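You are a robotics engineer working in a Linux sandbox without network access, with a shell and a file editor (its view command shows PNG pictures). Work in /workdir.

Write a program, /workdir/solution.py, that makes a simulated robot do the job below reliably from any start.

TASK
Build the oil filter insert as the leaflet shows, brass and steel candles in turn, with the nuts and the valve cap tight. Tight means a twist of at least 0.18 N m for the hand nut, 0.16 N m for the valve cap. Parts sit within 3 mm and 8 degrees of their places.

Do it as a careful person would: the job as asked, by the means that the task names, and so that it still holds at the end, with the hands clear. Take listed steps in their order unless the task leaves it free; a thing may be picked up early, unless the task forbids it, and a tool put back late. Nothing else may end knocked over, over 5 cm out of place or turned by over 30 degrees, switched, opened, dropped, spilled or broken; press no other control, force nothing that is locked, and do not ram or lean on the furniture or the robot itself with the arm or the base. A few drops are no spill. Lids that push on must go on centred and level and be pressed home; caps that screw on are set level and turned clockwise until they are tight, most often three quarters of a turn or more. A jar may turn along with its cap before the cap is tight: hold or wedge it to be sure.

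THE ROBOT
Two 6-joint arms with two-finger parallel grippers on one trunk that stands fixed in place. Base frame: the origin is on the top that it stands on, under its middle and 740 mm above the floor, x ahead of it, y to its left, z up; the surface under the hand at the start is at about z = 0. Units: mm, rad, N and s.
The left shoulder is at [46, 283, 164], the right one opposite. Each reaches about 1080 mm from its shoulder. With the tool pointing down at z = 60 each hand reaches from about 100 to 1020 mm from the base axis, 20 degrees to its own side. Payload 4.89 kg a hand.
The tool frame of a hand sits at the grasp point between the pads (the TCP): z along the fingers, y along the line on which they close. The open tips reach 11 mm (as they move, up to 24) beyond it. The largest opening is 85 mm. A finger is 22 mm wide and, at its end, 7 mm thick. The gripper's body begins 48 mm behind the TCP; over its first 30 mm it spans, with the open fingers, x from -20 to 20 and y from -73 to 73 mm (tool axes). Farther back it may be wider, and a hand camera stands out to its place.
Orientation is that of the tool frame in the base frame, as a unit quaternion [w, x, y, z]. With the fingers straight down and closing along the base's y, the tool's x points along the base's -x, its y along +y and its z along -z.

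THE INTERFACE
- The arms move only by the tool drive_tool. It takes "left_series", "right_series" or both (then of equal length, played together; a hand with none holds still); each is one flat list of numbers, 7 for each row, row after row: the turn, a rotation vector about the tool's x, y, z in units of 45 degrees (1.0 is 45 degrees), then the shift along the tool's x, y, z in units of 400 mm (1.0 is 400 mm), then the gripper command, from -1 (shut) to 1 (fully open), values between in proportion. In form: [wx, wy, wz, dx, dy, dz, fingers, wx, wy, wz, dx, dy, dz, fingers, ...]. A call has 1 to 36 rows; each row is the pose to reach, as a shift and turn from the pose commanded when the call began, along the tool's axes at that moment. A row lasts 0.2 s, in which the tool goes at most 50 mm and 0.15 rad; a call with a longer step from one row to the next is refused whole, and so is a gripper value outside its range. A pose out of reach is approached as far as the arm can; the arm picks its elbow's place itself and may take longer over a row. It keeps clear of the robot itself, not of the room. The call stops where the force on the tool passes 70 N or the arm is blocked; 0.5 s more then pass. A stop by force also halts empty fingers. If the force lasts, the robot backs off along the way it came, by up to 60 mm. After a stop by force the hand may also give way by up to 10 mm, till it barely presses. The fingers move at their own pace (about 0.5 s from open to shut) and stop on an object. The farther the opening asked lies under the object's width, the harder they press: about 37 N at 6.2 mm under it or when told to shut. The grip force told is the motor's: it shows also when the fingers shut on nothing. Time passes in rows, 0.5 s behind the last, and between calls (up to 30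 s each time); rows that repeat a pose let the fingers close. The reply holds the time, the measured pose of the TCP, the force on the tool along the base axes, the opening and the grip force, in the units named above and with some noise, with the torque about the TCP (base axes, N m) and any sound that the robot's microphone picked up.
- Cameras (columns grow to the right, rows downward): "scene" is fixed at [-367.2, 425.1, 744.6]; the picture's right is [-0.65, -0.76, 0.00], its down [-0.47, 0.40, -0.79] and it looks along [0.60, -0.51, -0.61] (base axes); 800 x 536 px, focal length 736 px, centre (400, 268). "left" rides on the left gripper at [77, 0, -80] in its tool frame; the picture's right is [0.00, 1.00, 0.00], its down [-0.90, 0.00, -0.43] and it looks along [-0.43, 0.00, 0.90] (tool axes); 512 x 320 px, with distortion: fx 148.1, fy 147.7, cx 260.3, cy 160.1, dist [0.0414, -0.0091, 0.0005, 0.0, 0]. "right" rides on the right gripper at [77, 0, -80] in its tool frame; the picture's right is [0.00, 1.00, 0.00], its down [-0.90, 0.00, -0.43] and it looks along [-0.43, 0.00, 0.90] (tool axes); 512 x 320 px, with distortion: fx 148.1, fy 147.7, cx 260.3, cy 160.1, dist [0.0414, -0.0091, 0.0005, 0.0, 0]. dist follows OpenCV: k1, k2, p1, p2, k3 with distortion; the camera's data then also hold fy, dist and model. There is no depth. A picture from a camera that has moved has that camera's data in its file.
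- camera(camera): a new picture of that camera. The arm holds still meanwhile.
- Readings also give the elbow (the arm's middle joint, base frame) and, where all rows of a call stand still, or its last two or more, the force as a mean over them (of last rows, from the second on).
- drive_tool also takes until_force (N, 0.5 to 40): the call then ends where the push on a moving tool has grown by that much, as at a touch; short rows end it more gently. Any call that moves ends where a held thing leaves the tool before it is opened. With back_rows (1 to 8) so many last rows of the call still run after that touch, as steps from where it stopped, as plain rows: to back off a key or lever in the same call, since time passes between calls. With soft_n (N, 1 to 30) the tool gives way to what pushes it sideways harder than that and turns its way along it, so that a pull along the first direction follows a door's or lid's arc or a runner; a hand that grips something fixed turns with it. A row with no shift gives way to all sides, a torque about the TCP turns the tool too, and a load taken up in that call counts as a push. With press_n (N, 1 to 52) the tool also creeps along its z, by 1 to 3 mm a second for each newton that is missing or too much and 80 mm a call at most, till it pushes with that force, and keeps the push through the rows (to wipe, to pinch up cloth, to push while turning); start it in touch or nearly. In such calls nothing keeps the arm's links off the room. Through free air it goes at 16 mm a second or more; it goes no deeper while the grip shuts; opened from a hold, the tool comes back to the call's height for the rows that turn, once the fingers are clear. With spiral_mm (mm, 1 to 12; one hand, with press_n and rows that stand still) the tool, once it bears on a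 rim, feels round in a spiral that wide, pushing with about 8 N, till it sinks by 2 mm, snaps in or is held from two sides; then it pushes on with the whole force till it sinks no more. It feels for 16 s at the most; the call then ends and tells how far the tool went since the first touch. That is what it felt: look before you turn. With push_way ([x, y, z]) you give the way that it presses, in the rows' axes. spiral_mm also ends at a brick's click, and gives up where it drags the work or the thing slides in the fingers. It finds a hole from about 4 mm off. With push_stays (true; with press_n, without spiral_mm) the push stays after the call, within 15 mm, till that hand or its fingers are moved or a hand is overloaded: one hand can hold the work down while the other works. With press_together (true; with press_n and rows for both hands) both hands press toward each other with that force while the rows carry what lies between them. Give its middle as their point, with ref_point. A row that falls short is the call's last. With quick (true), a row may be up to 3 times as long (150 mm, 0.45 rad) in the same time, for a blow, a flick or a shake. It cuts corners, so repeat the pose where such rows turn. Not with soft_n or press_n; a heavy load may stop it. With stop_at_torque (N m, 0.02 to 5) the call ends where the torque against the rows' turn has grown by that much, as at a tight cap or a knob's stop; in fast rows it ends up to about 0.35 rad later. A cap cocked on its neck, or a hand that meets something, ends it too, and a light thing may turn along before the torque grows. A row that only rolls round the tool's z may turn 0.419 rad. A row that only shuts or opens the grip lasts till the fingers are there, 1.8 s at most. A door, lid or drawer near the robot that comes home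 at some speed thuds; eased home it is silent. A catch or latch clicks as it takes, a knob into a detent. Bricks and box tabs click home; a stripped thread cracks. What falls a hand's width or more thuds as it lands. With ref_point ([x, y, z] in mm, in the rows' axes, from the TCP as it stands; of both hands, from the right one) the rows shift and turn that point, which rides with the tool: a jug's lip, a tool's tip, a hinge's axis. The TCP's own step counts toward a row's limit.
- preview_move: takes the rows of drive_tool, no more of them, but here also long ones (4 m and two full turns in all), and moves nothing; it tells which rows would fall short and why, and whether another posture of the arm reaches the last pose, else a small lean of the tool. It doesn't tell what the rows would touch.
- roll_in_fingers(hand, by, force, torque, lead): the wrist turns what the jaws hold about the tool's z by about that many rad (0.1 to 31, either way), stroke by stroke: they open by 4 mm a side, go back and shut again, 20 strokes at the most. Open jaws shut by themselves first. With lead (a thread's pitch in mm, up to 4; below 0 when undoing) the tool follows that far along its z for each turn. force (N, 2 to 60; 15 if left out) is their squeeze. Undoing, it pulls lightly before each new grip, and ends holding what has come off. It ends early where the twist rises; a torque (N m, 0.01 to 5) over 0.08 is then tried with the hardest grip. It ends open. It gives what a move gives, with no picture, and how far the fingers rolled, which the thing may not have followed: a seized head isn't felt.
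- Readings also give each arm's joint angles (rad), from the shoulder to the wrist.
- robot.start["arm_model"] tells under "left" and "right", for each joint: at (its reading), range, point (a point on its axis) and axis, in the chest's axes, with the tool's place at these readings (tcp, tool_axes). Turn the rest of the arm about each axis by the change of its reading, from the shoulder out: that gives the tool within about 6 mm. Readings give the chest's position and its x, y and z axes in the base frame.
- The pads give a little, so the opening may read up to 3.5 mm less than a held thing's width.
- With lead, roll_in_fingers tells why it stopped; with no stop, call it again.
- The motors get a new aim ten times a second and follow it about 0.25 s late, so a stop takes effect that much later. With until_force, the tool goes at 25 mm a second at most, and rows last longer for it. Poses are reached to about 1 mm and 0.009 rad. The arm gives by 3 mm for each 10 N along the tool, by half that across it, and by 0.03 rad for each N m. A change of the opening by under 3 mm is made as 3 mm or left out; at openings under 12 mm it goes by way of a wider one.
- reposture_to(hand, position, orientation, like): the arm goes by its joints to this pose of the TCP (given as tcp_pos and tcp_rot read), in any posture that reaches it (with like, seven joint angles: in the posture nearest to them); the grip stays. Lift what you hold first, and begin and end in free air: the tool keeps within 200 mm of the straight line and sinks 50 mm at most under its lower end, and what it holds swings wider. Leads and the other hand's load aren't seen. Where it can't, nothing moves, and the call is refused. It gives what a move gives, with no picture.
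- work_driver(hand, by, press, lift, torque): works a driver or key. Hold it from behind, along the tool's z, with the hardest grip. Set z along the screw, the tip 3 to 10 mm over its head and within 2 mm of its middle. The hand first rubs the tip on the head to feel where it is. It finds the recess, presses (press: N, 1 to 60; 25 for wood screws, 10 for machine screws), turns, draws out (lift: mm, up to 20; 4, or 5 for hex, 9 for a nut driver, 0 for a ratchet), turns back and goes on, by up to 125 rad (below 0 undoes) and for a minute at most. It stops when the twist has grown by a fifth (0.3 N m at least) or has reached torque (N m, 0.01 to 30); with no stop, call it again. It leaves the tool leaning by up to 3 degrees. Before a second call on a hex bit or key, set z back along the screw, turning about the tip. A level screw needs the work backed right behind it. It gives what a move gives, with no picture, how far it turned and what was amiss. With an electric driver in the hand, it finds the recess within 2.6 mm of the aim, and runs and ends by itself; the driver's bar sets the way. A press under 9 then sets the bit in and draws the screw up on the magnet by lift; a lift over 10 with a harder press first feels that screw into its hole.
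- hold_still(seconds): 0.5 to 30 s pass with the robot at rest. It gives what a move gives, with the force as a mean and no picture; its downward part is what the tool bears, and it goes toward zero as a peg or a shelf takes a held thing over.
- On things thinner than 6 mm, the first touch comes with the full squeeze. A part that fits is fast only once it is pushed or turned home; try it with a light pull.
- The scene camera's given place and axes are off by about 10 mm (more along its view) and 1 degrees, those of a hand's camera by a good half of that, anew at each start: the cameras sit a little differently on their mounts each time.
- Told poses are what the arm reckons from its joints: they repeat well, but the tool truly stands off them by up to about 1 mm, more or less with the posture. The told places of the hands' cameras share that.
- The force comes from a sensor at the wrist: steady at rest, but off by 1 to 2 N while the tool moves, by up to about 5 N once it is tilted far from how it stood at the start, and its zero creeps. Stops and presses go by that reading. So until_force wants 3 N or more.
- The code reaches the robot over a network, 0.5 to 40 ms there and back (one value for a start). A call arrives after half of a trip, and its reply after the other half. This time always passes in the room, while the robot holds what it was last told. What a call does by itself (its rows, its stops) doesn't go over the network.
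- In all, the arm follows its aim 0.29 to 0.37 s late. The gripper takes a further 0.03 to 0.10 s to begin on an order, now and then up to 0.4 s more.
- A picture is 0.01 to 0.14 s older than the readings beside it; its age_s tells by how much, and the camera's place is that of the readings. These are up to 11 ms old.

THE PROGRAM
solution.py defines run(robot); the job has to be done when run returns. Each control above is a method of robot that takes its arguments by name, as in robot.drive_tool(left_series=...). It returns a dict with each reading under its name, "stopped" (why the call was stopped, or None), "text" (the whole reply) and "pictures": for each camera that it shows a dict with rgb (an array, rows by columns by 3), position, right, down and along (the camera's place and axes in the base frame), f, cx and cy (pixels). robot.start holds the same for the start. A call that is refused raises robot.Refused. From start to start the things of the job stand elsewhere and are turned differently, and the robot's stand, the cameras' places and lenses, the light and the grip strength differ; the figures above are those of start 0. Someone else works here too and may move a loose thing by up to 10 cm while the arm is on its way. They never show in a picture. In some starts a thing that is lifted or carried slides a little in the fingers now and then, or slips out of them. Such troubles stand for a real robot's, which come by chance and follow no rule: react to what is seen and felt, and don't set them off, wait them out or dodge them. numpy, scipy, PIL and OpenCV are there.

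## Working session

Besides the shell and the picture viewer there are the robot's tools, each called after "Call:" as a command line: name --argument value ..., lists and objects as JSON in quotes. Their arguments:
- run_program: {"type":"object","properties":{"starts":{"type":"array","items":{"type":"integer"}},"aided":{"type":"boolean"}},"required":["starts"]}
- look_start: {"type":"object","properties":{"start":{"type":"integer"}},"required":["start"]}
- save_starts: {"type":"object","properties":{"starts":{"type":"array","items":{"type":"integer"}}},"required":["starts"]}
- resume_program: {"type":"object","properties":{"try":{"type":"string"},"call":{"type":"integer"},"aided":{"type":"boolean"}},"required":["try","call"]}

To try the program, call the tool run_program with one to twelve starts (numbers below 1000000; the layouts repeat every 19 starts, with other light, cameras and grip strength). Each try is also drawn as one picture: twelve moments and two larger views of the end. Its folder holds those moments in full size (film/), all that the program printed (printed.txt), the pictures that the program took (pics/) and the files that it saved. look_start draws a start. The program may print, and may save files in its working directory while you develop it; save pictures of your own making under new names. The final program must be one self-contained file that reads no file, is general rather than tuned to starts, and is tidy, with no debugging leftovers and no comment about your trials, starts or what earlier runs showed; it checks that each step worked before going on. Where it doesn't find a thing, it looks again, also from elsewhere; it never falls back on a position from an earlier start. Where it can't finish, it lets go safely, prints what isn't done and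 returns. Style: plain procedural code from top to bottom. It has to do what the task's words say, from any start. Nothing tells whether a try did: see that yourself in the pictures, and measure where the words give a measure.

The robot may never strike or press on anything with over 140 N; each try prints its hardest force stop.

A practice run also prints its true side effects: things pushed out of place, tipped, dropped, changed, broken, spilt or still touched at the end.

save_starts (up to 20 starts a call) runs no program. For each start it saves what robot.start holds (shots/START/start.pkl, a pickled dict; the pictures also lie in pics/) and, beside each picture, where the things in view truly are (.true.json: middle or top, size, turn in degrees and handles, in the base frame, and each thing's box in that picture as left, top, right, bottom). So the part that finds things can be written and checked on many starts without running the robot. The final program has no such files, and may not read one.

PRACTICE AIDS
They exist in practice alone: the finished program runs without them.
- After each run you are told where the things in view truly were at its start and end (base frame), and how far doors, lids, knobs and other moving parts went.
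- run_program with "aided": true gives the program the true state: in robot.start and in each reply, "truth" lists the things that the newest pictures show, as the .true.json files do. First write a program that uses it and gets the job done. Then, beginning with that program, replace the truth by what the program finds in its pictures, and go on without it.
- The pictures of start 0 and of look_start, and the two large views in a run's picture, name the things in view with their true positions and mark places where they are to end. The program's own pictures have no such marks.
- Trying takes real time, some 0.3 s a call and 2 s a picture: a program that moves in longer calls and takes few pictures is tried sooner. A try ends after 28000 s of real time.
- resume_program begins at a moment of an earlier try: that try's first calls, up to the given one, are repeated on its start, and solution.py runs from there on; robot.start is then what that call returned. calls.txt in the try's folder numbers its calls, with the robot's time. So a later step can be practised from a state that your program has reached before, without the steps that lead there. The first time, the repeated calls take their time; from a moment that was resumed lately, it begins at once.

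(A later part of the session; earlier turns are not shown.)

```bash
cd /workdir && ls && wc -l src/*.py dev/*.py && cat src/10_head.py src/20_camera.py
```

```text
build.sh
dev
pics
runs
shots
solution.py
src
start0
  101 src/10_head.py
  222 src/20_camera.py
   60 src/30_base.py
  129 src/40_parts.py
  251 src/50_motion.py
  137 src/60_survey.py
  139 src/70_pick.py
  220 src/80_place.py
   43 src/90_run.py
   27 dev/common0.py
   47 dev/fit.py
   16 dev/geo.py
    8 dev/helpers.py
   22 dev/m1.py
   16 dev/off.py
   35 dev/rv.py
   10 dev/shots11.py
   48 dev/survey_collect.py
    8 dev/t1.py
   15 dev/t2.py
   13 dev/t_cal.py
   12 dev/t_det.py
   14 dev/t_det2.py
   31 dev/t_edges.py
   12 dev/t_held.py
   20 dev/t_sur.py
   44 dev/tail.py
    6 dev/truth.py
    7 dev/x.py
 1713 total
"""Build the lube oil filter insert of the leaflet with two arms, guided by the hand cameras and by touch.

Lengths are in mm, forces in N and yaws in degrees, all in the base frame unless a name says otherwise.
"""
import cv2
import numpy as np
from scipy.ndimage import distance_transform_edt
from scipy.optimize import least_squares
from scipy.spatial.transform import Rotation

SIDE = {"left": 1.0, "right": -1.0}

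# A hand camera's told place and its right, down and along axes in the tool frame.
CAMERA_AT = np.array([77.0, 0.0, -80.0])
CAMERA_AXES = Rotation.from_euler("zy", (90, -25.5), degrees=True).as_matrix()

# The filter's base and top plate.
RIM, DECK, RING, STUD_TOP = 76.0, 22.0, 56.0, 127.0
PLATE, STUD_HOLE, TIP_HOLE = 6.2, 4.65, 6.25
TABLE = np.array([350.0, 0.0]), np.array([330.0, 620.0])    # the middle and half the size of what is searched
TINT = np.array([-0.11, 0.0, 0.16])     # the table's red, green and blue over its green, as logarithms
SURE = 0.40         # a sighting has to score this much
SAFE = 150.0        # nothing of the job stands higher than this

# The loose parts: how many there are, the outer radius, the full height, the height of the top face, how far the
# fingers reach down over that face, and the height at which the part rests. "rings" are the circles on the face.
# "edges" are all circles that show: height, radius, and whether the near half (1), the far half (-1) or all (0).
# "mouth" is the height of the part's foot where it meets its socket or stud, "seat" where it is home, and "deep"
# how far the fingers can push it where that is less: to the start of its thread, or till they touch the neck.
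CANDLE = dict(count=3, radius=11.0, height=100.0, face=89.5, grip=20.0, rest=0.0, mouth=22.0, seat=10.0, rings=(10.9,),
              edges=((1, 10.6, 1), (13.4, 11, 1), (85, 11, 1), (90.2, 10.5, -1), (90.7, 5, 1)))
KINDS = {
    "plate": dict(count=1, radius=76.0, height=34.0, face=6.0, grip=-2.5, rest=0.0, mouth=127.0, seat=100.0,
                  rings=(76.2,), edges=((PLATE, 76.1, 0), (34, 8.45, 0))),
    "magnet": dict(count=1, radius=13.0, height=70.0, face=70.0, grip=22.0, rest=0.0, mouth=22.0, seat=10.0,
                   rings=(12.7,), edges=((1.5, 13, 1), (69, 12.7, 0))),
    "brass candle": CANDLE,
    "steel candle": CANDLE,
    "spacer": dict(count=3, radius=9.0, height=78.0, face=78.0, grip=22.0, rest=0.0, mouth=127.0, seat=22.0,
                   rings=(8.8, 4.3), edges=((1, 8.9, 1), (78, 8.9, -1), (77.7, 4.5, 0))),
    "washer": dict(count=3, radius=11.0, height=4.0, face=4.0, grip=5.0, rest=14.0, mouth=127.0, seat=106.0,
                   deep=107.5, rings=(11.0, 4.2), edges=((1.5, 11, 1), (3.3, 10.9, -1), (3.2, 4.8, 0))),
    "nut": dict(count=3, radius=13.0, height=14.0, face=14.0, grip=11.0, rest=0.0, mouth=127.0, seat=110.0,
                deep=118.0, pitch=1.25, tight=0.18, rings=(12.7, 4.1), edges=((0, 13, 1), (14, 12.8, 0), (13.6, 4, 0))),
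    "poppet": dict(count=1, radius=8.0, height=16.0, face=16.0, grip=7.0, rest=0.0, mouth=134.0, seat=106.0,
                   deep=125.0, rings=(8.0,), edges=((2, 8, 1), (16, 8, 0))),
    "spring": dict(count=1, radius=8.0, height=20.0, face=20.0, grip=8.0, rest=0.0, mouth=134.0, seat=122.0,
                   rings=(7.8, 4.8), edges=((1.5, 8, 1), (20, 7.8, -1), (20.8, 5, 0))),
    "cap": dict(count=1, radius=16.8, height=24.0, face=24.0, grip=16.0, rest=0.0, mouth=142.0, seat=120.0,
                deep=127.0, pitch=1.5, tight=0.16, rings=(16.0,), edges=((0, 16.8, 1), (23.5, 16.3, -1))),
}

# The leaflet's order. The angles count anticlockwise from a stud; None is the middle.
STEPS = [("magnet", None)]
for part_kind, first in (("brass candle", 40), ("steel candle", 80), ("spacer", 0)):
    STEPS += [(part_kind, first + 120 * k) for k in range(3)]
STEPS += [("plate", None)] + [(part_kind, 120 * k) for part_kind in ("washer", "nut") for k in range(3)]
STEPS += [("poppet", None), ("spring", None), ("cap", None)]

now = {}            # the newest readings
aim = {}            # each hand's commanded place, axes, yaw and opening
job = {"base": None, "loose": [], "built": [], "rack": [], "room": None, "hand": None, "held": None}
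calibration = {hand: np.zeros(6) for hand in SIDE}   # each camera's offset from its told pose: mm and 0.01 rad
camera_gaps = {hand: [] for hand in SIDE}
camera_casts = {hand: [] for hand in SIDE}


def ramp(value, low, high):
    """0 at low, 1 at high and beyond."""
    return np.clip((value - low) / (high - low), 0, 1)


def heading(degrees):
    return np.array([np.cos(np.radians(degrees)), np.sin(np.radians(degrees))])


def upright(yaw):
    """Tool axes with the fingers straight down; the camera looks along the yaw."""
    cos, sin = heading(yaw)
    return np.array([[-cos, -sin, 0], [-sin, cos, 0], [0, 0, -1.0]])


def tool_pose(hand):
    w, x, y, z = now[hand + "_tcp_rot"]
    return np.array(now[hand + "_tcp_pos"], float), Rotation.from_quat([x, y, z, w]).as_matrix()


def fingertip(width):
    """How far the tips reach beyond the TCP at an opening."""
    return np.interp(width, (0, 17, 25, 34, 51, 70, 85), (24.3, 24.1, 23.7, 23.0, 20.7, 16.2, 10.8))


def gripper_boxes(width):
    """The pads, finger links and palm as convex bodies: their corners in the tool frame."""
    tip, half = fingertip(width), width / 2
    levels = [((tip, 11, half, half + 7.5), (tip - 38, 11, half, half + 9)),
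              ((tip - 20, 7, half + 5, half + 9), (tip - 45, 9, half + 2, half + 22)),
              ((tip - 38, 14, half - 1, half + 16), (-48, 20, 0.3 * half + 10, 0.3 * half + 60)),
              ((-48, 20, 0, 0.3 * half + 60), (-70, 20, 0, 0.3 * half + 60))]
    return [np.array([(sx * depth, side * y, z) for z, depth, *ys in level for y in ys for sx in (-1, 1)])
            for level in levels for side in (-1, 1)]

# ---------------------------------------------------------------- pictures

def make_view(hand, picture, width):
    """Turn a hand camera's picture into a view: told pose, lens, and the pixels that the gripper leaves free."""
    u, _, vt = np.linalg.svd(np.array([picture["right"], picture["down"], picture["along"]], float).T)
    tool_axes = u @ vt @ CAMERA_AXES.T
    # The camera's told place and the tool's readings differ by a steady millimetre or so; keep to the readings.
    if len(camera_gaps[hand]) < 12:
        camera_gaps[hand].append(picture["position"] - tool_axes @ CAMERA_AT - tool_pose(hand)[0])
    place = picture["position"] - np.median(camera_gaps[hand], 0)
    view = {"hand": hand, "told": (place, u @ vt), "tool": (place - tool_axes @ CAMERA_AT, tool_axes), "width": width,
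            "lens": (picture["f"], picture.get("fy", picture["f"]), picture["cx"], picture["cy"]),
            "dist": picture.get("dist", [0] * 5)}
    mask_gripper(view, picture["rgb"].shape[:2])
    develop(view, picture["rgb"].astype(np.float32))
    return view


def develop(view, rgb):
    """Give a view its colours, balanced on the table in the camera's first pictures, and its tones for finding edges."""
    casts = camera_casts[view["hand"]]
    if len(casts) < 7:
        spots = np.insert(make_grid((330, 0), (180, 400), 8).reshape(-1, 2), 2, 0, axis=1)
        pixels = project(view, spots)
        colours = np.log(sample(rgb, pixels)[sample(view["free"], pixels) > 0.99] + 8)
        if len(colours) > 100:
            casts.append(np.median(colours - colours[:, 1:2], 0))
    gain = TINT - np.median(casts or [TINT], 0)
    balanced = (cv2.GaussianBlur(rgb, (0, 0), 0.6) + 8) * np.exp(gain - gain.min()) - 8
    view["rgb"] = balanced.clip(0, 255).round().astype(np.uint8)
    view["tone"] = cv2.GaussianBlur(16 * np.sqrt(rgb + 10), (0, 0), 0.5)


def mask_gripper(view, size):
    free = np.zeros(size, np.uint8)
    free[3:-3, 3:-3] = 1
    place, axes = view["tool"]
    for box in gripper_boxes(view["width"]):
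        corners = project(view, place + box @ axes.T)
        cv2.fillConvexPoly(free, cv2.convexHull(np.clip(corners, -2000, 2000).round().astype(np.int32)), 0)
    view["free"] = cv2.erode(free, np.ones((3, 3), np.uint8)).astype(np.float32)


def eye(view):
    """The camera's true place and axes: the told ones, corrected by the calibration."""
    place, axes = view["told"]
    shift = view.get("trial", calibration[view["hand"]])
    return place + axes @ shift[:3], axes @ cv2.Rodrigues(shift[3:] / 100)[0]


def project(view, points):
    place, axes = eye(view)
    q = (points - place) @ axes
    depth = np.maximum(q[..., 2], 1.0)
    x, y = q[..., 0] / depth, q[..., 1] / depth
    k1, k2, p1, p2, k3 = view["dist"]
    fx, fy, cx, cy = view["lens"]
    r2 = np.minimum(x * x + y * y, 4.5)
    gain = 1 + r2 * (k1 + r2 * (k2 + r2 * k3))
    return np.stack([fx * (x * gain + 2 * p1 * x * y + p2 * (r2 + 2 * x * x)) + cx,
                     fy * (y * gain + p1 * (r2 + 2 * y * y) + 2 * p2 * x * y) + cy], -1)


def sample(image, pixels, how=cv2.INTER_LINEAR):
    """Image values at a list or a grid of pixels; zero outside the image."""
    grid = np.clip(pixels, -99, 9999).astype(np.float32)
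    if grid.ndim == 2:
        return cv2.remap(image, grid[:, None], None, how)[:, 0]
    return cv2.remap(image, grid, None, how)


def colour_shares(rgb):
    """How red, yellow, wooden, green and blue each pixel is, from 0 to 1, and how light, as a logarithm."""
    r, g, b = (np.log(rgb[..., k].astype(np.float32) + 8) for k in range(3))
    return {"red": ramp(r - g, 0.4, 0.7), "yellow": ramp(g - b, 0.2, 0.5) * ramp(r - g, -0.1, 0.05),
            "wood": ramp(g - b, 0.1, 0.22) * ramp(g - b, 0.65, 0.5) * ramp(r - g, 0.04, 0.13) * ramp(r - g, 0.45, 0.35),
            "green": ramp(np.minimum(g - r, g - b), 0.04, 0.14), "blue": ramp(b - r, 0.08, 0.24) * ramp(b - g, 0.02, 0.1),
            "light": (r + g) / 2 - 4.5}


# ---------------------------------------------------------------- fitting outlines to edges

def circle(centre, radius, count, axes=np.eye(3)):
    """Points of a circle and their tangents, side by side in one array."""
    angle = np.arange(count) * 2 * np.pi / count
    cos, sin = np.cos(angle)[:, None], np.sin(angle)[:, None]
    return np.hstack([centre + radius * (cos * axes[:, 0] + sin * axes[:, 1]), cos * axes[:, 1] - sin * axes[:, 0]])


def hidden(points, place, solids):
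    """Which points lie behind one of the upright cylinders (x, y, radius, foot, top), seen from a place."""
    behind = np.zeros(len(points), bool)
    ray = place - points
    for x, y, radius, foot, top in solids:
        first = np.maximum((foot - points[:, 2]) / ray[:, 2], 0)
        last = (top - points[:, 2]) / ray[:, 2]
        start = points[:, :2] - (x, y)
        nearest = np.clip(-(start * ray[:, :2]).sum(1) / (ray[:, :2] ** 2).sum(1).clip(1e-9), first, last)
        behind |= (last > first) & (np.hypot(*(start + nearest[:, None] * ray[:, :2]).T) < radius)
    return behind


def find_edges(view, pixels, normals, reach):
    """For each pixel: how far along its normal the best edge lies, and how strong that edge is."""
    steps = np.arange(-reach - 0.75, reach + 0.76, 0.25)
    line = pixels[:, None] + steps[:, None] * normals[:, None]
    aside = 0.8 * normals[:, None, ::-1] * (-1, 1)
    strips = [sample(view["tone"], line + k * aside, cv2.INTER_CUBIC) for k in (-1, 0, 1)]
    tone = sum(strips) / 3
    slope = np.linalg.norm(tone[:, 4:] - tone[:, :-4], axis=2)
    steps = steps[2:-2]
    rows = np.arange(len(pixels))
    best = np.argmax(slope[:, 1:-1] * np.exp(-0.5 * (steps[1:-1] / reach) ** 2), 1) + 1
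    before, peak, after = slope[rows, best - 1], slope[rows, best], slope[rows, best + 1]
    offset = steps[best] + 0.25 * np.clip(0.5 * (before - after) / np.minimum(before - 2 * peak + after, -1e-6), -1, 1)
    across = np.linalg.norm(strips[2][rows, best + 2] - strips[0][rows, best + 2], axis=1) / 1.6
    return offset, peak - across


def fit(views, outline, start, spread, reaches=(3, 2, 1.5, 1.2), solids=()):
    """Move the numbers in start until outline(numbers, view) lies on the edges in the views.

    outline gives points with tangents and a weight for each; spread says how far each number may be off.
    Returns the numbers and the share of the visible outline that found its edge.
    """
    start, spread = np.array(start, float), np.array(spread, float)
    numbers = start.copy()
    loose = np.nonzero(spread)[0]
    stiffness = np.diag((0.5 / spread[loose]) ** 2)
    support = 0.0
    for reach in reaches:
        slopes, offsets, strengths, weights = [], [], [], []
        for view in views:
            line, weight = outline(numbers, view)
            pixels = project(view, line[:, :3])
            tangents = project(view, line[:, :3] + 0.1 * line[:, 3:]) - pixels
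            normals = tangents[:, ::-1] * (-1, 1) / np.linalg.norm(tangents, axis=1, keepdims=True).clip(1e-9)
            weight = weight * (sample(view["free"], pixels) > 0.99) * ~hidden(line[:, :3], eye(view)[0], solids)
            offset, strength = find_edges(view, pixels, normals, reach)
            columns = []
            for k in loose:
                moved = outline(numbers + 0.01 * np.eye(len(numbers))[k], view)[0]
                columns.append(((project(view, moved[:, :3]) - pixels) * normals).sum(1) / 0.01)
            slopes.append(np.stack(columns, 1))
            offsets.append(offset)
            strengths.append(strength)
            weights.append(weight)
        slope, offset, strength, weight = map(np.concatenate, (slopes, offsets, strengths, weights))
        step = np.zeros(len(loose))
        for k in range(8):
            trust = weight * ramp(strength, 2, 14) / (1 + ((offset - slope @ step) / (reach * max(0.2, 0.6 - 0.1 * k))) ** 2)
            step = np.linalg.solve(slope.T @ (slope * trust[:, None]) + stiffness,
                                   slope.T @ (trust * offset) + stiffness @ (start - numbers)[loose])
        numbers[loose] += step
        support = (weight * ramp(strength, 1.5, 5.5) * (abs(offset - slope @ step) < 0.6)).sum() / max(weight.sum(), 12)
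    return numbers, support


# ---------------------------------------------------------------- top-down maps

def make_grid(middle, half, cell):
    xs, ys = (np.arange(m - h, m + h + 0.01, cell) for m, h in zip(middle, np.broadcast_to(half, 2)))
    return np.stack(np.meshgrid(xs, ys, indexing="ij"), -1)


def level_maps(views, grid, height):
    """Lay the views on the level plane at this height and average them.

    Only what truly lies at this height agrees between views. Gives the edge directions (as cosine and sine
    of twice their angle), the colour shares and how well each cell is seen.
    """
    cell = grid[1, 0, 0] - grid[0, 0, 0]
    names = ("cos", "sin", "red", "yellow", "wood", "green", "blue", "light")
    total = {name: np.zeros(grid.shape[:2], np.float32) for name in names}
    seen = np.zeros(grid.shape[:2], np.float32)
    for view in views:
        place = eye(view)[0]
        inside = [np.nonzero(abs(axis - at) < 1.5 * (place[2] - height))[0]
                  for axis, at in ((grid[:, 0, 0], place[0]), (grid[0, :, 1], place[1]))]
        if min(map(len, inside)) < 5:
            continue
        window = tuple(slice(index[0], index[-1] + 1) for index in inside)
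        points = np.dstack([grid[window], np.full(grid[window].shape[:2], height)]).astype(np.float32)
        pixels = project(view, points)
        distance = np.linalg.norm(points - place, axis=2)
        weight = (sample(view["free"], pixels) > 0.99) * (200 / distance) ** 2 * ((place[2] - height) / distance) ** 2
        tone = sample(view["tone"], pixels, cv2.INTER_CUBIC)
        dx, dy = cv2.Scharr(tone, -1, 0, 1) / 32, cv2.Scharr(tone, -1, 1, 0) / 32
        xx, yy, xy = (dx * dx).sum(2), (dy * dy).sum(2), (dx * dy).sum(2)
        scale = weight / (xx + yy + (7 * cell * view["lens"][0] / distance) ** 2)
        total["cos"][window] += (xx - yy) * scale
        total["sin"][window] += 2 * xy * scale
        for name, share in colour_shares(sample(view["rgb"], pixels)).items():
            total[name][window] += share * weight
        seen[window] += weight
    maps = {name: value / (seen + 0.01) for name, value in total.items()}
    maps["seen"], maps["cell"] = seen, cell
    return maps


def ring_score(maps, radius):
    """For each cell: how well a circle of this radius round it lies on edges."""
    half = int(radius / maps["cell"]) + 3
    x, y = np.mgrid[-half:half + 1, -half:half + 1] * maps["cell"]
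    ring = np.exp(-0.5 * ((np.hypot(x, y) - radius) / (0.6 * maps["cell"])) ** 2)
    twice = 2 * np.arctan2(y, x)
    return sum(cv2.filter2D(maps[name], -1, (ring * wave(twice) / ring.sum()).astype(np.float32),
                            borderType=cv2.BORDER_CONSTANT) for name, wave in (("cos", np.cos), ("sin", np.sin)))


def band_mean(maps, name, inner, outer):
    """For each cell: the mean of a map between two radii round it."""
    half = int(outer / maps["cell"]) + 1
    radius = np.hypot(*np.mgrid[-half:half + 1, -half:half + 1]) * maps["cell"]
    band = ((radius >= inner) & (radius <= outer)).astype(np.float32)
    return cv2.filter2D(maps[name], -1, band / band.sum(), borderType=cv2.BORDER_REPLICATE)


def best_cell(score, grid):
    index = np.unravel_index(np.argmax(score), score.shape)
    return grid[index], float(score[index])
```

```bash
cd /workdir && cat src/50_motion.py src/60_survey.py
```

```text
# ---------------------------------------------------------------- moving
# A pose is x, y, z of the TCP, then yaw, pitch and roll; with no pitch and roll the fingers point straight down.

def pose_at(place, z, yaw, pitch=0.0, roll=0.0):
    return np.array([place[0], place[1], z, yaw, pitch, roll], float)


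def pose_axes(pose):
    return upright(pose[3]) @ Rotation.from_rotvec([pose[5], pose[4], 0], degrees=True).as_matrix()


def pose_of(place, axes, near_yaw):
    """The pose with this place and these axes whose yaw is nearest to the one given."""
    down = np.array([0, 0, -1.0])
    level = Rotation.align_vectors([down], [axes[:, 2]])[0].as_matrix() @ axes
    yaw = near_yaw + (np.degrees(np.arctan2(-level[1, 0], -level[0, 0])) - near_yaw + 180) % 360 - 180
    roll, pitch, _ = Rotation.from_matrix(upright(yaw).T @ axes).as_rotvec(degrees=True)
    return np.r_[place, yaw, pitch, roll]


def shoulder(hand):
    return np.array([60.0, 420.0 * SIDE[hand]])


def arm_yaw(hand, place):
    """The yaw at which the last joint is in the middle of its range, with the hand over this place."""
    dx, dy = place[:2] - shoulder(hand)
    return np.degrees(np.arctan2(dy, dx) + SIDE[hand] * np.arcsin(min(1.0, 133 / np.hypot(dx, dy))))


def adopt_readings(hand):
    """Take the measured pose as the commanded one, as the robot does after a stop."""
    place, axes = tool_pose(hand)
    joints = now[hand + "_joint angles"]
    aim[hand].update(place=place, axes=axes, pose=pose_of(place, axes, SIDE[hand] * np.degrees(joints[6] - joints[0])))


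def rows_for(hand, poses):
    rows = []
    for pose in poses:
        turn = Rotation.from_matrix(aim[hand]["axes"].T @ pose_axes(pose)).as_rotvec() / (np.pi / 4)
        shift = aim[hand]["axes"].T @ (pose[:3] - aim[hand]["place"]) / 400
        rows += [*turn, *shift, aim[hand]["width"] / 42.6 - 1]
    return {hand + "_series": [float(value) for value in rows]}


def between(start, waypoints, step, turn):
    """Poses along the waypoints, at most so many mm and degrees apart."""
    poses = []
    for end in waypoints:
        count = int(np.ceil(max(np.linalg.norm((end - start)[:3]) / step, np.linalg.norm((end - start)[3:]) / turn, 0.5)))
        poses += [start + (end - start) * (k + 1) / count for k in range(count)]
        start = end
    return poses


def move(robot, hand, *waypoints, step=42.0, **options):
    """Drive a hand through the waypoints. True if it got there with nothing stopping it."""
    poses = between(aim[hand]["pose"], waypoints, step, 7.5)
    poses.append(poses[-1])
    while poses:
        count = 36
        while abs(np.array(poses[:count])[:, 3] - aim[hand]["pose"][3]).max() > 170:
            count -= 1
        batch, poses = poses[:count], poses[count:]
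        reply = robot.drive_tool(**rows_for(hand, batch), **options)
        now.update(reply)
        end = batch[-1]
        place, axes = tool_pose(hand)
        error = Rotation.from_matrix(pose_axes(end).T @ axes).as_rotvec()
        if reply["stopped"] or np.linalg.norm(place - end[:3]) > 6 or np.linalg.norm(error) > 0.04:
            log("stop", hand, end, place, reply["stopped"], now[hand + "_wrist_force"])
            adopt_readings(hand)
            return False
        # The arm lands a little off its aim each time; the readings slowly correct the belief about that aim.
        trust = 0.3 if np.linalg.norm(end[:3] - aim[hand]["pose"][:3]) > 10 and not poses and not options else 0.0
        aim[hand].update(pose=end, place=end[:3] + trust * (place - end[:3]),
                         axes=pose_axes(end) @ Rotation.from_rotvec(trust * error).as_matrix())
    return True


def shifted(hand, dx=0.0, dy=0.0, dz=0.0):
    return aim[hand]["pose"] + (dx, dy, dz, 0, 0, 0)


def set_fingers(robot, hand, width):
    """Open or shut the fingers on the spot; gives the opening that they came to."""
    aim[hand]["width"] = float(np.clip(width, 0, 85.2))
    now.update(robot.drive_tool(**{hand + "_series": [0, 0, 0, 0, 0, 0, aim[hand]["width"] / 42.6 - 1]}))
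    return now[hand + "_width"]


def hang(hand):
    """How far the fingers, or what they hold, may reach under the TCP."""
    return max(25.0, np.linalg.norm(job["held"]["foot"])) + 8 if job["held"] and hand == job["hand"] else 25.0


def at_height(pose, z):
    return np.r_[pose[:2], z, pose[3:]]


def route(hand, pose, extra=0.0):
    """Waypoints to a pose by way of a height at which the hand and its load clear everything."""
    start = aim[hand]["pose"]
    low = SAFE + hang(hand) + extra
    first, last = start.copy(), pose.copy()
    first[2], last[2] = max(start[2], low), max(pose[2], low)
    way = [first, last, pose]
    # Swing round the arm's own column instead of passing close by it.
    line = last[:2] - first[:2]
    share = np.clip((shoulder(hand) - first[:2]) @ line / max(line @ line, 1), 0, 1)
    middle = first + share * (last - first)
    away = middle[:2] - shoulder(hand)
    if 0 < share < 1 and np.linalg.norm(away) < 290:
        middle[:2] = shoulder(hand) + away * 290 / np.linalg.norm(away)
        way.insert(1, middle)
    return [point for k, point in enumerate(way) if np.abs(point - ([start] + way)[k]).max() > 0.01] or [pose]


def reachable(robot, hand, waypoints):
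    try:
        poses = between(aim[hand]["pose"], waypoints, 400, 80)
        return "fall short" not in robot.preview_move(**rows_for(hand, poses))["text"]
    except robot.Refused:
        return False


def rise(robot, hand):
    """Go straight up out of the work, slowly at first."""
    top = at_height(aim[hand]["pose"], SAFE + hang(hand) + 5)
    if top[2] > aim[hand]["pose"][2]:
        move(robot, hand, shifted(hand, dz=min(25, top[2] - aim[hand]["pose"][2])), step=10)
        move(robot, hand, top)


def park(robot, hand):
    return move(robot, hand, *route(hand, pose_at((390, 470 * SIDE[hand]), 440, 0), 35))


def take_turn(robot, hand):
    """Make this the working hand; the other one gets out of its way."""
    if job["hand"] not in (None, hand):
        park(robot, job["hand"])
    job["hand"] = hand


def look(robot, hand):
    return make_view(hand, robot.camera(camera=hand)["pictures"][hand], now[hand + "_width"])


# ---------------------------------------------------------------- what stands in the way

def built_place(kind, degrees):
    return job["base"][:2] if degrees is None else on_ring(job["base"], degrees)


def filter_solids():
    """The base and what is built on it, as upright cylinders (x, y, radius, foot, top)."""
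    solids = [(*job["base"][:2], RIM - 1, 0, DECK - 1)]
    solids += [(*on_ring(job["base"], degrees), 4, DECK, STUD_TOP - 1) for degrees in (0, 120, 240)]
    for kind, degrees in job["built"]:
        place, seat = built_place(kind, degrees), KINDS[kind]["seat"]
        solids.append((*place, KINDS[kind]["radius"] - 0.5, seat, seat + KINDS[kind]["face"] - 1))
        if kind == "plate" or "candle" in kind:
            solids.append((*place, 12 if kind == "plate" else 3, seat, seat + KINDS[kind]["height"] - 1))
    return solids


def held_pose(tool):
    """The held part's foot and axes in the base frame."""
    return tool[0] + tool[1] @ job["held"]["foot"], tool[1] @ job["held"]["axes"]


def held_solids(view):
    if job["held"] is None:
        return []
    shape, foot = KINDS[job["held"]["kind"]], held_pose(view["tool"])[0]
    return [(*foot[:2], shape["radius"] + 1.5, foot[2], foot[2] + shape["face"])]


def loose_solids(but=None):
    solids = []
    for part in job["loose"]:
        shape = KINDS[part["kind"]]
        if part is not but:
            rest = part["rest"]
            solids.append((*part["place"], shape["radius"], rest, rest + shape["face"]))
            solids.append((*part["place"], 14 if part["kind"] == "plate" else 4, rest, rest + shape["height"]))
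    return solids


def fixed_solids():
    """The washers' rack, the camera mast and the arms' columns."""
    mast = [(0, 0, 50, 0, 70), (45, 0, 35, 0, 115), (-20, 0, 30, 0, 600)]
    return job["rack"] + mast + [(*shoulder(hand), radius, 0, top) for hand in SIDE for radius, top in ((78, 30), (62, 230))]


def gripper_points(width):
    """Points all over the gripper, its camera and the wrist, in the tool frame."""
    bodies = gripper_boxes(width)
    for x, y, z in (((45, 105), (-25, 25), (-66, -110)), ((-38, 38), (-55, 55), (-70, -130)), ((-40, 40), (-40, 40), (-130, -280))):
        bodies.append(np.array([(a, b, c) for c in z for b in y for a in x]))
    shares = np.linspace(0, 1, 5)
    blend = np.stack([1 - shares, shares], 1)
    return np.vstack([np.einsum("ai,bj,ck,ijkd->abcd", blend, blend, blend, body.reshape(2, 2, 2, 3)).reshape(-1, 3)
                      for body in bodies])


def clearance(pose, hull, solids):
    """The least gap between the points of the hull, at this pose and on the way down to it, and the things round it."""
    points = pose[:3] + hull @ pose_axes(pose).T
    solids = np.array([solid for solid in solids if np.hypot(*(solid[:2] - pose[:2])) < solid[2] + 220] + [(0, 0, 0, 0, 0)])
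    beside = np.linalg.norm(points[:, None, :2] - solids[:, :2], axis=2) - solids[:, 2]
    gap = np.maximum(beside, points[:, 2:] - solids[:, 4]).min()
    if job["room"] is not None:
        corner, cell, leaning, standing = job["room"]
        for gaps, slope in ((leaning, 0.45), (standing, 0.0)):
            cells = np.clip((points[:, :2] - points[:, 2:] * (slope, 0) - corner) / cell, 0, np.subtract(gaps.shape, 1))
            gap = min(gap, gaps[tuple(cells.astype(int).T)].min())
    return gap


def map_room(views):
    """Note how far each spot is from the leaflet, which leans back, and from the post and wall behind the table."""
    grid = make_grid((560, 0), (260, 700), 4.0)
    maps = level_maps(views, grid, 0.0)
    covered = (maps["blue"] < 0.2) & (maps["seen"] > 0.02)
    for x, y, radius, _, _ in filter_solids() + loose_solids() + job["rack"]:
        covered &= np.linalg.norm(grid - (x, y), axis=2) > radius + 5
    covered = cv2.morphologyEx(covered.astype(np.uint8), cv2.MORPH_OPEN, np.ones((7, 7), np.uint8)) > 0
    table = np.median(maps["light"][maps["blue"] > 0.6])
    behind = grid[..., 0] > 620
    leaning = covered & (maps["light"] > table - 0.3) & (grid[..., 0] > 480)
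    standing = covered & ~leaning & behind
    standing = cv2.morphologyEx(standing.astype(np.uint8), cv2.MORPH_OPEN, np.ones((7, 7), np.uint8)) > 0
    gaps = [4.0 * (distance_transform_edt(~blocked) - distance_transform_edt(blocked)) if blocked.any()
            else np.full(blocked.shape, 99.0) for blocked in (leaning, standing)]
    job["room"] = (grid[0, 0], 4.0, *gaps)


def map_rack():
    """The rack is a rail under the washers with a cross foot at each end."""
    places = np.array([part["place"] for part in job["loose"] if part["kind"] == "washer"])
    if len(places) == 3:
        middle = places.mean(0)
        along = np.linalg.svd(places - middle)[2][0]
        across = along[::-1] * (-1, 1)
        spots = [middle + k * along for k in range(-84, 85, 6)]
        spots += [middle + end * along + k * across for end in (-88, 88) for k in range(-24, 25, 8)]
        job["rack"] = [(*spot, 6.5, 0, 14) for spot in spots]

# ---------------------------------------------------------------- looking over the table

def look_from(robot, hand, poses):
    """Views from those of the poses that the hand can reach."""
    take_turn(robot, hand)
    views = []
    for pose in poses:
        way = route(hand, pose)
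        if reachable(robot, hand, way) and move(robot, hand, *way):
            views.append(look(robot, hand))
    return views


def sweep(robot, hand, z):
    """Views of this hand's half of the table."""
    stops = ((340, 400, 90), (520, 420, 0), (520, 190, 0), (470, -20, -50), (320, 20, -60), (200, 120, -80), (290, 210, 20))
    return look_from(robot, hand, [pose_at((x, y * SIDE[hand]), z, yaw * SIDE[hand]) for x, y, yaw in stops])


def circle_round(robot, hand, middle, lift):
    """Views of a spot from four sides, or from as near to that as the arm can stand."""
    away = np.minimum(middle, (520, 900)) - shoulder(hand)
    stand = shoulder(hand) + away * np.clip(np.linalg.norm(away), 280, 720) / np.linalg.norm(away)
    yaws = arm_yaw(hand, stand) + np.array([-135, -45, 45, 135])
    if aim[hand]["pose"][3] > yaws.mean():
        yaws = yaws[::-1]
    return look_from(robot, hand, [pose_at(stand, SAFE + hang(hand) + lift, yaw) for yaw in yaws])


def missing():
    """How many parts of each kind are neither built, held nor known to stand somewhere."""
    known = [part["kind"] for part in job["loose"] + [job["held"]] if part] + [kind for kind, _ in job["built"]]
    return {kind: shape["count"] - known.count(kind) for kind, shape in KINDS.items() if shape["count"] > known.count(kind)}


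def take_stock(views, middle, half):
    """Forget the parts in a window of the table that the views no longer show there, and find the missing ones."""
    for part in list(job["loose"]):
        if (abs(part["place"] - middle) <= half).all():
            near = nearest_views(views, part["place"])
            place, support = fit_standing(near, part, filter_solids() + loose_solids(part))
            if support < 0.35 or np.linalg.norm(place - part["place"]) > 4:
                log("GONE", part, place, support)
                job["loose"] = [other for other in job["loose"] if other is not part]
    found = detect(views, middle, half, missing(), filter_solids()[:1] + loose_solids())
    job["loose"] += [standing(kind, place, KINDS[kind]["rest"]) for kind, place, _ in found]
    log("found", *["%s %d,%d %.2f;" % (kind, *place, score) for kind, place, score in found], "missing", missing())
    map_rack()


def look_again(robot, middle):
    """Take stock of what stands round a spot."""
    hand = min(SIDE, key=lambda hand: abs(np.linalg.norm(middle - shoulder(hand)) - 420) + 150 * (hand != job["hand"]))
    take_stock(circle_round(robot, hand, middle, 30), middle, 135)


def search_table(robot, z):
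    """Take stock of the whole table."""
    hands = sorted(SIDE, key=lambda hand: hand != job["hand"])
    take_stock([view for hand in hands for view in sweep(robot, hand, z)], *TABLE)


def survey(robot):
    """Calibrate both cameras on the base and find every part."""
    views = []
    for hand, side in SIDE.items():
        own = sweep(robot, hand, 215)
        for attempt in range(3):
            rough = spot_base(own, (320, 0), (230, 400))[0][:2]
            yaw = arm_yaw(hand, rough)
            stops = [(0, 0, 165, 120), (0, 0, 165, 0), (0, 0, 165, -120), (60, 70, 245, -60), (0, -70, 245, 60)]
            close = look_from(robot, hand, [pose_at(rough + (dx, dy), z, yaw + turn * side) for dx, dy, z, turn in stops])
            pose, support = calibrate(close, rough) if len(close) > 3 else (None, 0)
            log("calibrated", hand, pose, support, calibration[hand])
            if support > 0.5:
                break
            calibration[hand] = np.zeros(6)
            own = sweep(robot, hand, 260 + 40 * attempt)
        else:
            return False
        job["base"] = pose
        views += own + close
    take_stock(views, *TABLE)
    map_room(views)
    return True


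def has_plate():
    return ("plate", None) in job["built"]


def filter_outline(pose, view):
    """The edges of the filter as it is built so far that tell where it stands."""
    if has_plate():
        line = plate_outline(np.r_[pose[:2], KINDS["plate"]["seat"]], spun(pose[2]))[0]
        line = np.vstack([line] + [circle(np.r_[on_ring(pose, degrees), STUD_TOP], 2.85, 20) for degrees in (0, 120, 240)])
    else:
        line = base_outline(pose)[0]
    return line, np.ones(len(line))


def fit_filter(views, reaches=(3, 2, 1.5, 1.2)):
    """The filter's pose in the views, starting from where it is thought to be, and the support of its outline."""
    solids = [(x, y, radius + 1.5, foot, top) for x, y, radius, foot, top in filter_solids()[1:]] + loose_solids()
    return fit(views, filter_outline, job["base"], (3, 3, 3), reaches, solids + held_solids(views[-1]))


def refit_filter(view):
    """Bring the filter's pose up to date from a view. False if it isn't where it was."""
    pose, support = fit_filter([view])
    log("  filter", pose - job["base"], support)
    if support > 0.45:
        job["base"] = pose
    return support > 0.45


def find_filter(robot, hand):
    """Look for the filter round where it last stood."""
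    last = job["base"]
    for lift in (30, 110):
        views = circle_round(robot, hand, last[:2], lift)
        if not views:
            continue
        grid = make_grid(last[:2], 220, 1.5)
        maps = level_maps(views, grid, KINDS["plate"]["seat"] + PLATE if has_plate() else DECK)
        place = best_cell(ring_score(maps, RIM) + (not has_plate()) * band_mean(maps, "green", 0, RIM), grid)[0]
        fits = []
        for turn in range(-56, 57, 8):
            job["base"] = np.r_[place, last[2] + turn]
            fits.append(fit_filter(views, (4, 3, 2, 1.5)))
        job["base"], support = max(fits, key=lambda found: found[1])
        log("FILTER found", job["base"], support, "was", last)
        if support > 0.5:
            return True
        job["base"] = last
    return False
```

```bash
cd /workdir && cat src/70_pick.py
```

```text
# ---------------------------------------------------------------- picking up

def grip_width(kind):
    return 29.0 if kind == "plate" else 2 * KINDS[kind]["radius"]


def grasp_pose(part, yaw, pitch):
    """The pose at which the shut fingertips are at the part's axis, as far down as its kind wants."""
    shape = KINDS[part["kind"]]
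    floor = PLATE if part["kind"] == "plate" else 0.0
    lowest = floor + min(2, shape["height"] / 4) + 11 * abs(np.sin(np.radians(pitch)))
    pose = pose_at(part["place"], max(part["rest"] + shape["face"] - shape["grip"], lowest), yaw, pitch)
    pose[:3] -= fingertip(grip_width(part["kind"])) * pose_axes(pose)[:, 2]
    return pose


def wrist_reach(hand, pose):
    return np.linalg.norm(pose[:2] - 250 * pose_axes(pose)[:2, 2] - shoulder(hand))


def grasp_options(part, pitches):
    """Ways to take a part that leave room for the hand, each with a score."""
    solids = filter_solids() + loose_solids(part) + fixed_solids()
    for hand in SIDE:
        for play in (12, 7):
            width = grip_width(part["kind"]) + play
            hull = gripper_points(width)
            for pitch in pitches:
                for yaw in arm_yaw(hand, part["place"]) + np.arange(-160, 161, 10):
                    pose = grasp_pose(part, yaw, pitch)
                    reach = wrist_reach(hand, pose)
                    gap = clearance(pose, hull, solids) if 230 < reach < 860 else -9
                    effort = (abs(yaw - aim[hand]["pose"][3]) + abs(yaw - arm_yaw(hand, pose))) / 150 + (hand != job["hand"])
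                    awkward = 5 * ramp(reach, 290, 230) + 4 * ramp(reach, 650, 860) + 2 * (play < 10) + abs(pitch) / 5
                    if gap > -1:
                        yield min(gap, 12) + 0.1 * min(gap, 30) - effort - awkward, part, hand, yaw, pitch, width


def plan_grasp(robot, parts):
    """Choose among these parts the part, hand, yaw, lean and opening with the most room that the arm can reach."""
    for pitches in ((0,), (-15, 15, 25), (-25, 35, 45)):
        refused = []
        options = [option for part in parts for option in grasp_options(part, pitches)]
        for score, part, hand, yaw, pitch, width in sorted(options, key=lambda option: -option[0]):
            if len(refused) > 12 or any(part is p and (hand, pitch) == way and abs(yaw - y) < 45 for p, way, y in refused):
                continue
            take_turn(robot, hand)
            pose = grasp_pose(part, yaw, pitch)
            if reachable(robot, hand, route(hand, pose, max(pose[2], 60))):
                log("grasp", part["kind"], part["place"], hand, round(yaw), pitch, width, "score", score, "refused", len(refused))
                return part, hand, yaw, pitch, width
            refused.append((part, (hand, pitch), yaw))
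    return None


def approach(robot, part, hand, yaw, pitch):
    """Come down round a part in two looks. Gives the views, or None if the part isn't there or the way is blocked."""
    kind, views = part["kind"], []
    over = part["rest"] + KINDS[kind]["height"] + 34
    for z, reaches in ((SAFE + 25, (4, 3, 2, 1.5, 1.2)), (over, (2.5, 2, 1.5, 1.2))):
        pose = at_height(grasp_pose(part, yaw, pitch), z)
        if not move(robot, hand, *([pose] if views else route(hand, pose))):
            return None
        views.append(look(robot, hand))
        place, support = fit_standing(views[-1:], part, filter_solids() + loose_solids(part), reaches)
        log(" seen", place - part["place"], support)
        if support < 0.33:
            return None
        part["place"] = place
    pose = grasp_pose(part, yaw, pitch)
    return views if move(robot, hand, at_height(pose, over - 5), pose, step=5, until_force=6) else None


def pick(robot, kind):
    """Take a part of this kind and lift it a little. True if the working hand then holds it."""
    plan = plan_grasp(robot, [part for part in job["loose"] if part["kind"] == kind])
    if plan is None:
        return False
    part, hand, yaw, pitch, width = plan
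    aim[hand]["width"] = width
    views = approach(robot, part, hand, yaw, pitch)
    job["loose"] = [other for other in job["loose"] if other is not part]
    if views and abs(set_fingers(robot, hand, 0) - grip_width(kind)) < 2:
        tool, axes = tool_pose(hand)
        foot = axes.T @ (np.r_[part["place"], part["rest"]] - tool) * (1, 0, 1)
        own = axes.T @ spun(plate_spin(views, part["place"]) if kind == "plate" else 0.0)
        log(" shut", now[hand + "_width"], now[hand + "_finger_force"], foot)
        job["held"] = {"kind": kind, "foot": foot, "axes": own, "taken": (foot, own), "leans": pitch != 0}
        move(robot, hand, shifted(hand, dz=20), step=10)
        if holding(hand):
            return True
    log("PICK FAILED", bool(views), now[hand + "_width"])
    job["held"] = None
    set_fingers(robot, hand, width)
    rise(robot, hand)
    look_again(robot, part["place"])
    return False


def holding(hand):
    return job["held"] is not None and now[hand + "_width"] > grip_width(job["held"]["kind"]) - 4


def plate_spin(views, place):
    """The yaw of one of the stud holes of the plate that lies here; they are the three smallest of its nine."""
    grid = make_grid(place, RIM, 1.0)
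    maps = level_maps(views, grid, PLATE)
    small, large = ring_score(maps, STUD_HOLE), ring_score(maps, TIP_HOLE)
    yaws, studs = pattern_yaw(small - large, grid, place, RING, np.array([0, 120, 240]))
    _, holes = pattern_yaw(small + large, grid, place, RING, np.arange(0, 360, 40))
    return yaws[np.argmax(studs + 2 * holes)]


def measure_held(view):
    """See how the part sits in the fingers now. False if it has slid or swung so far that it wants a new grip."""
    held, (tool, axes) = job["held"], view["tool"]
    kind = held["kind"]

    def placed(change):
        turn = Rotation.from_rotvec(change[3:], degrees=True).as_matrix()
        return pivot + change[:3] + turn @ (held["taken"][0] - pivot), turn @ held["taken"][1]

    def outline(change, view):
        foot, own = placed(change)
        if kind == "plate":
            return plate_outline(tool + axes @ foot, axes @ own)
        return part_outline(kind, tool + axes @ foot, axes @ own, view)

    pivot, spin = np.array([0, 0, fingertip(grip_width(kind)) - 6]), 2 * (kind == "plate")
    change, support = fit([view], outline, np.zeros(6), (0.3, 0.5, 0.6, 0.2, 0.5, spin), (3, 2, 1.5, 1.2, 1.2))
    depth = held["taken"][0][2] - KINDS[kind]["face" if kind != "plate" else "height"]
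    others = [fit([view], outline, (0, 0, slide, 0, swing, 0), (0.4, 0.5, 2, 1, 4, spin), (3, 2, 1.2))
              for slide in np.arange(0, fingertip(grip_width(kind)) - depth, 3) for swing in (0, -7, 7)]
    other, better = max(others, key=lambda found: found[1])
    slid = better > support + 0.15 and np.linalg.norm(placed(other)[0] - placed(change)[0]) > 2.5
    held["foot"], held["axes"] = placed(other if slid else change)
    log("  held", kind, change, support, "SLID" if slid else "other", other, better)
    return not slid
```

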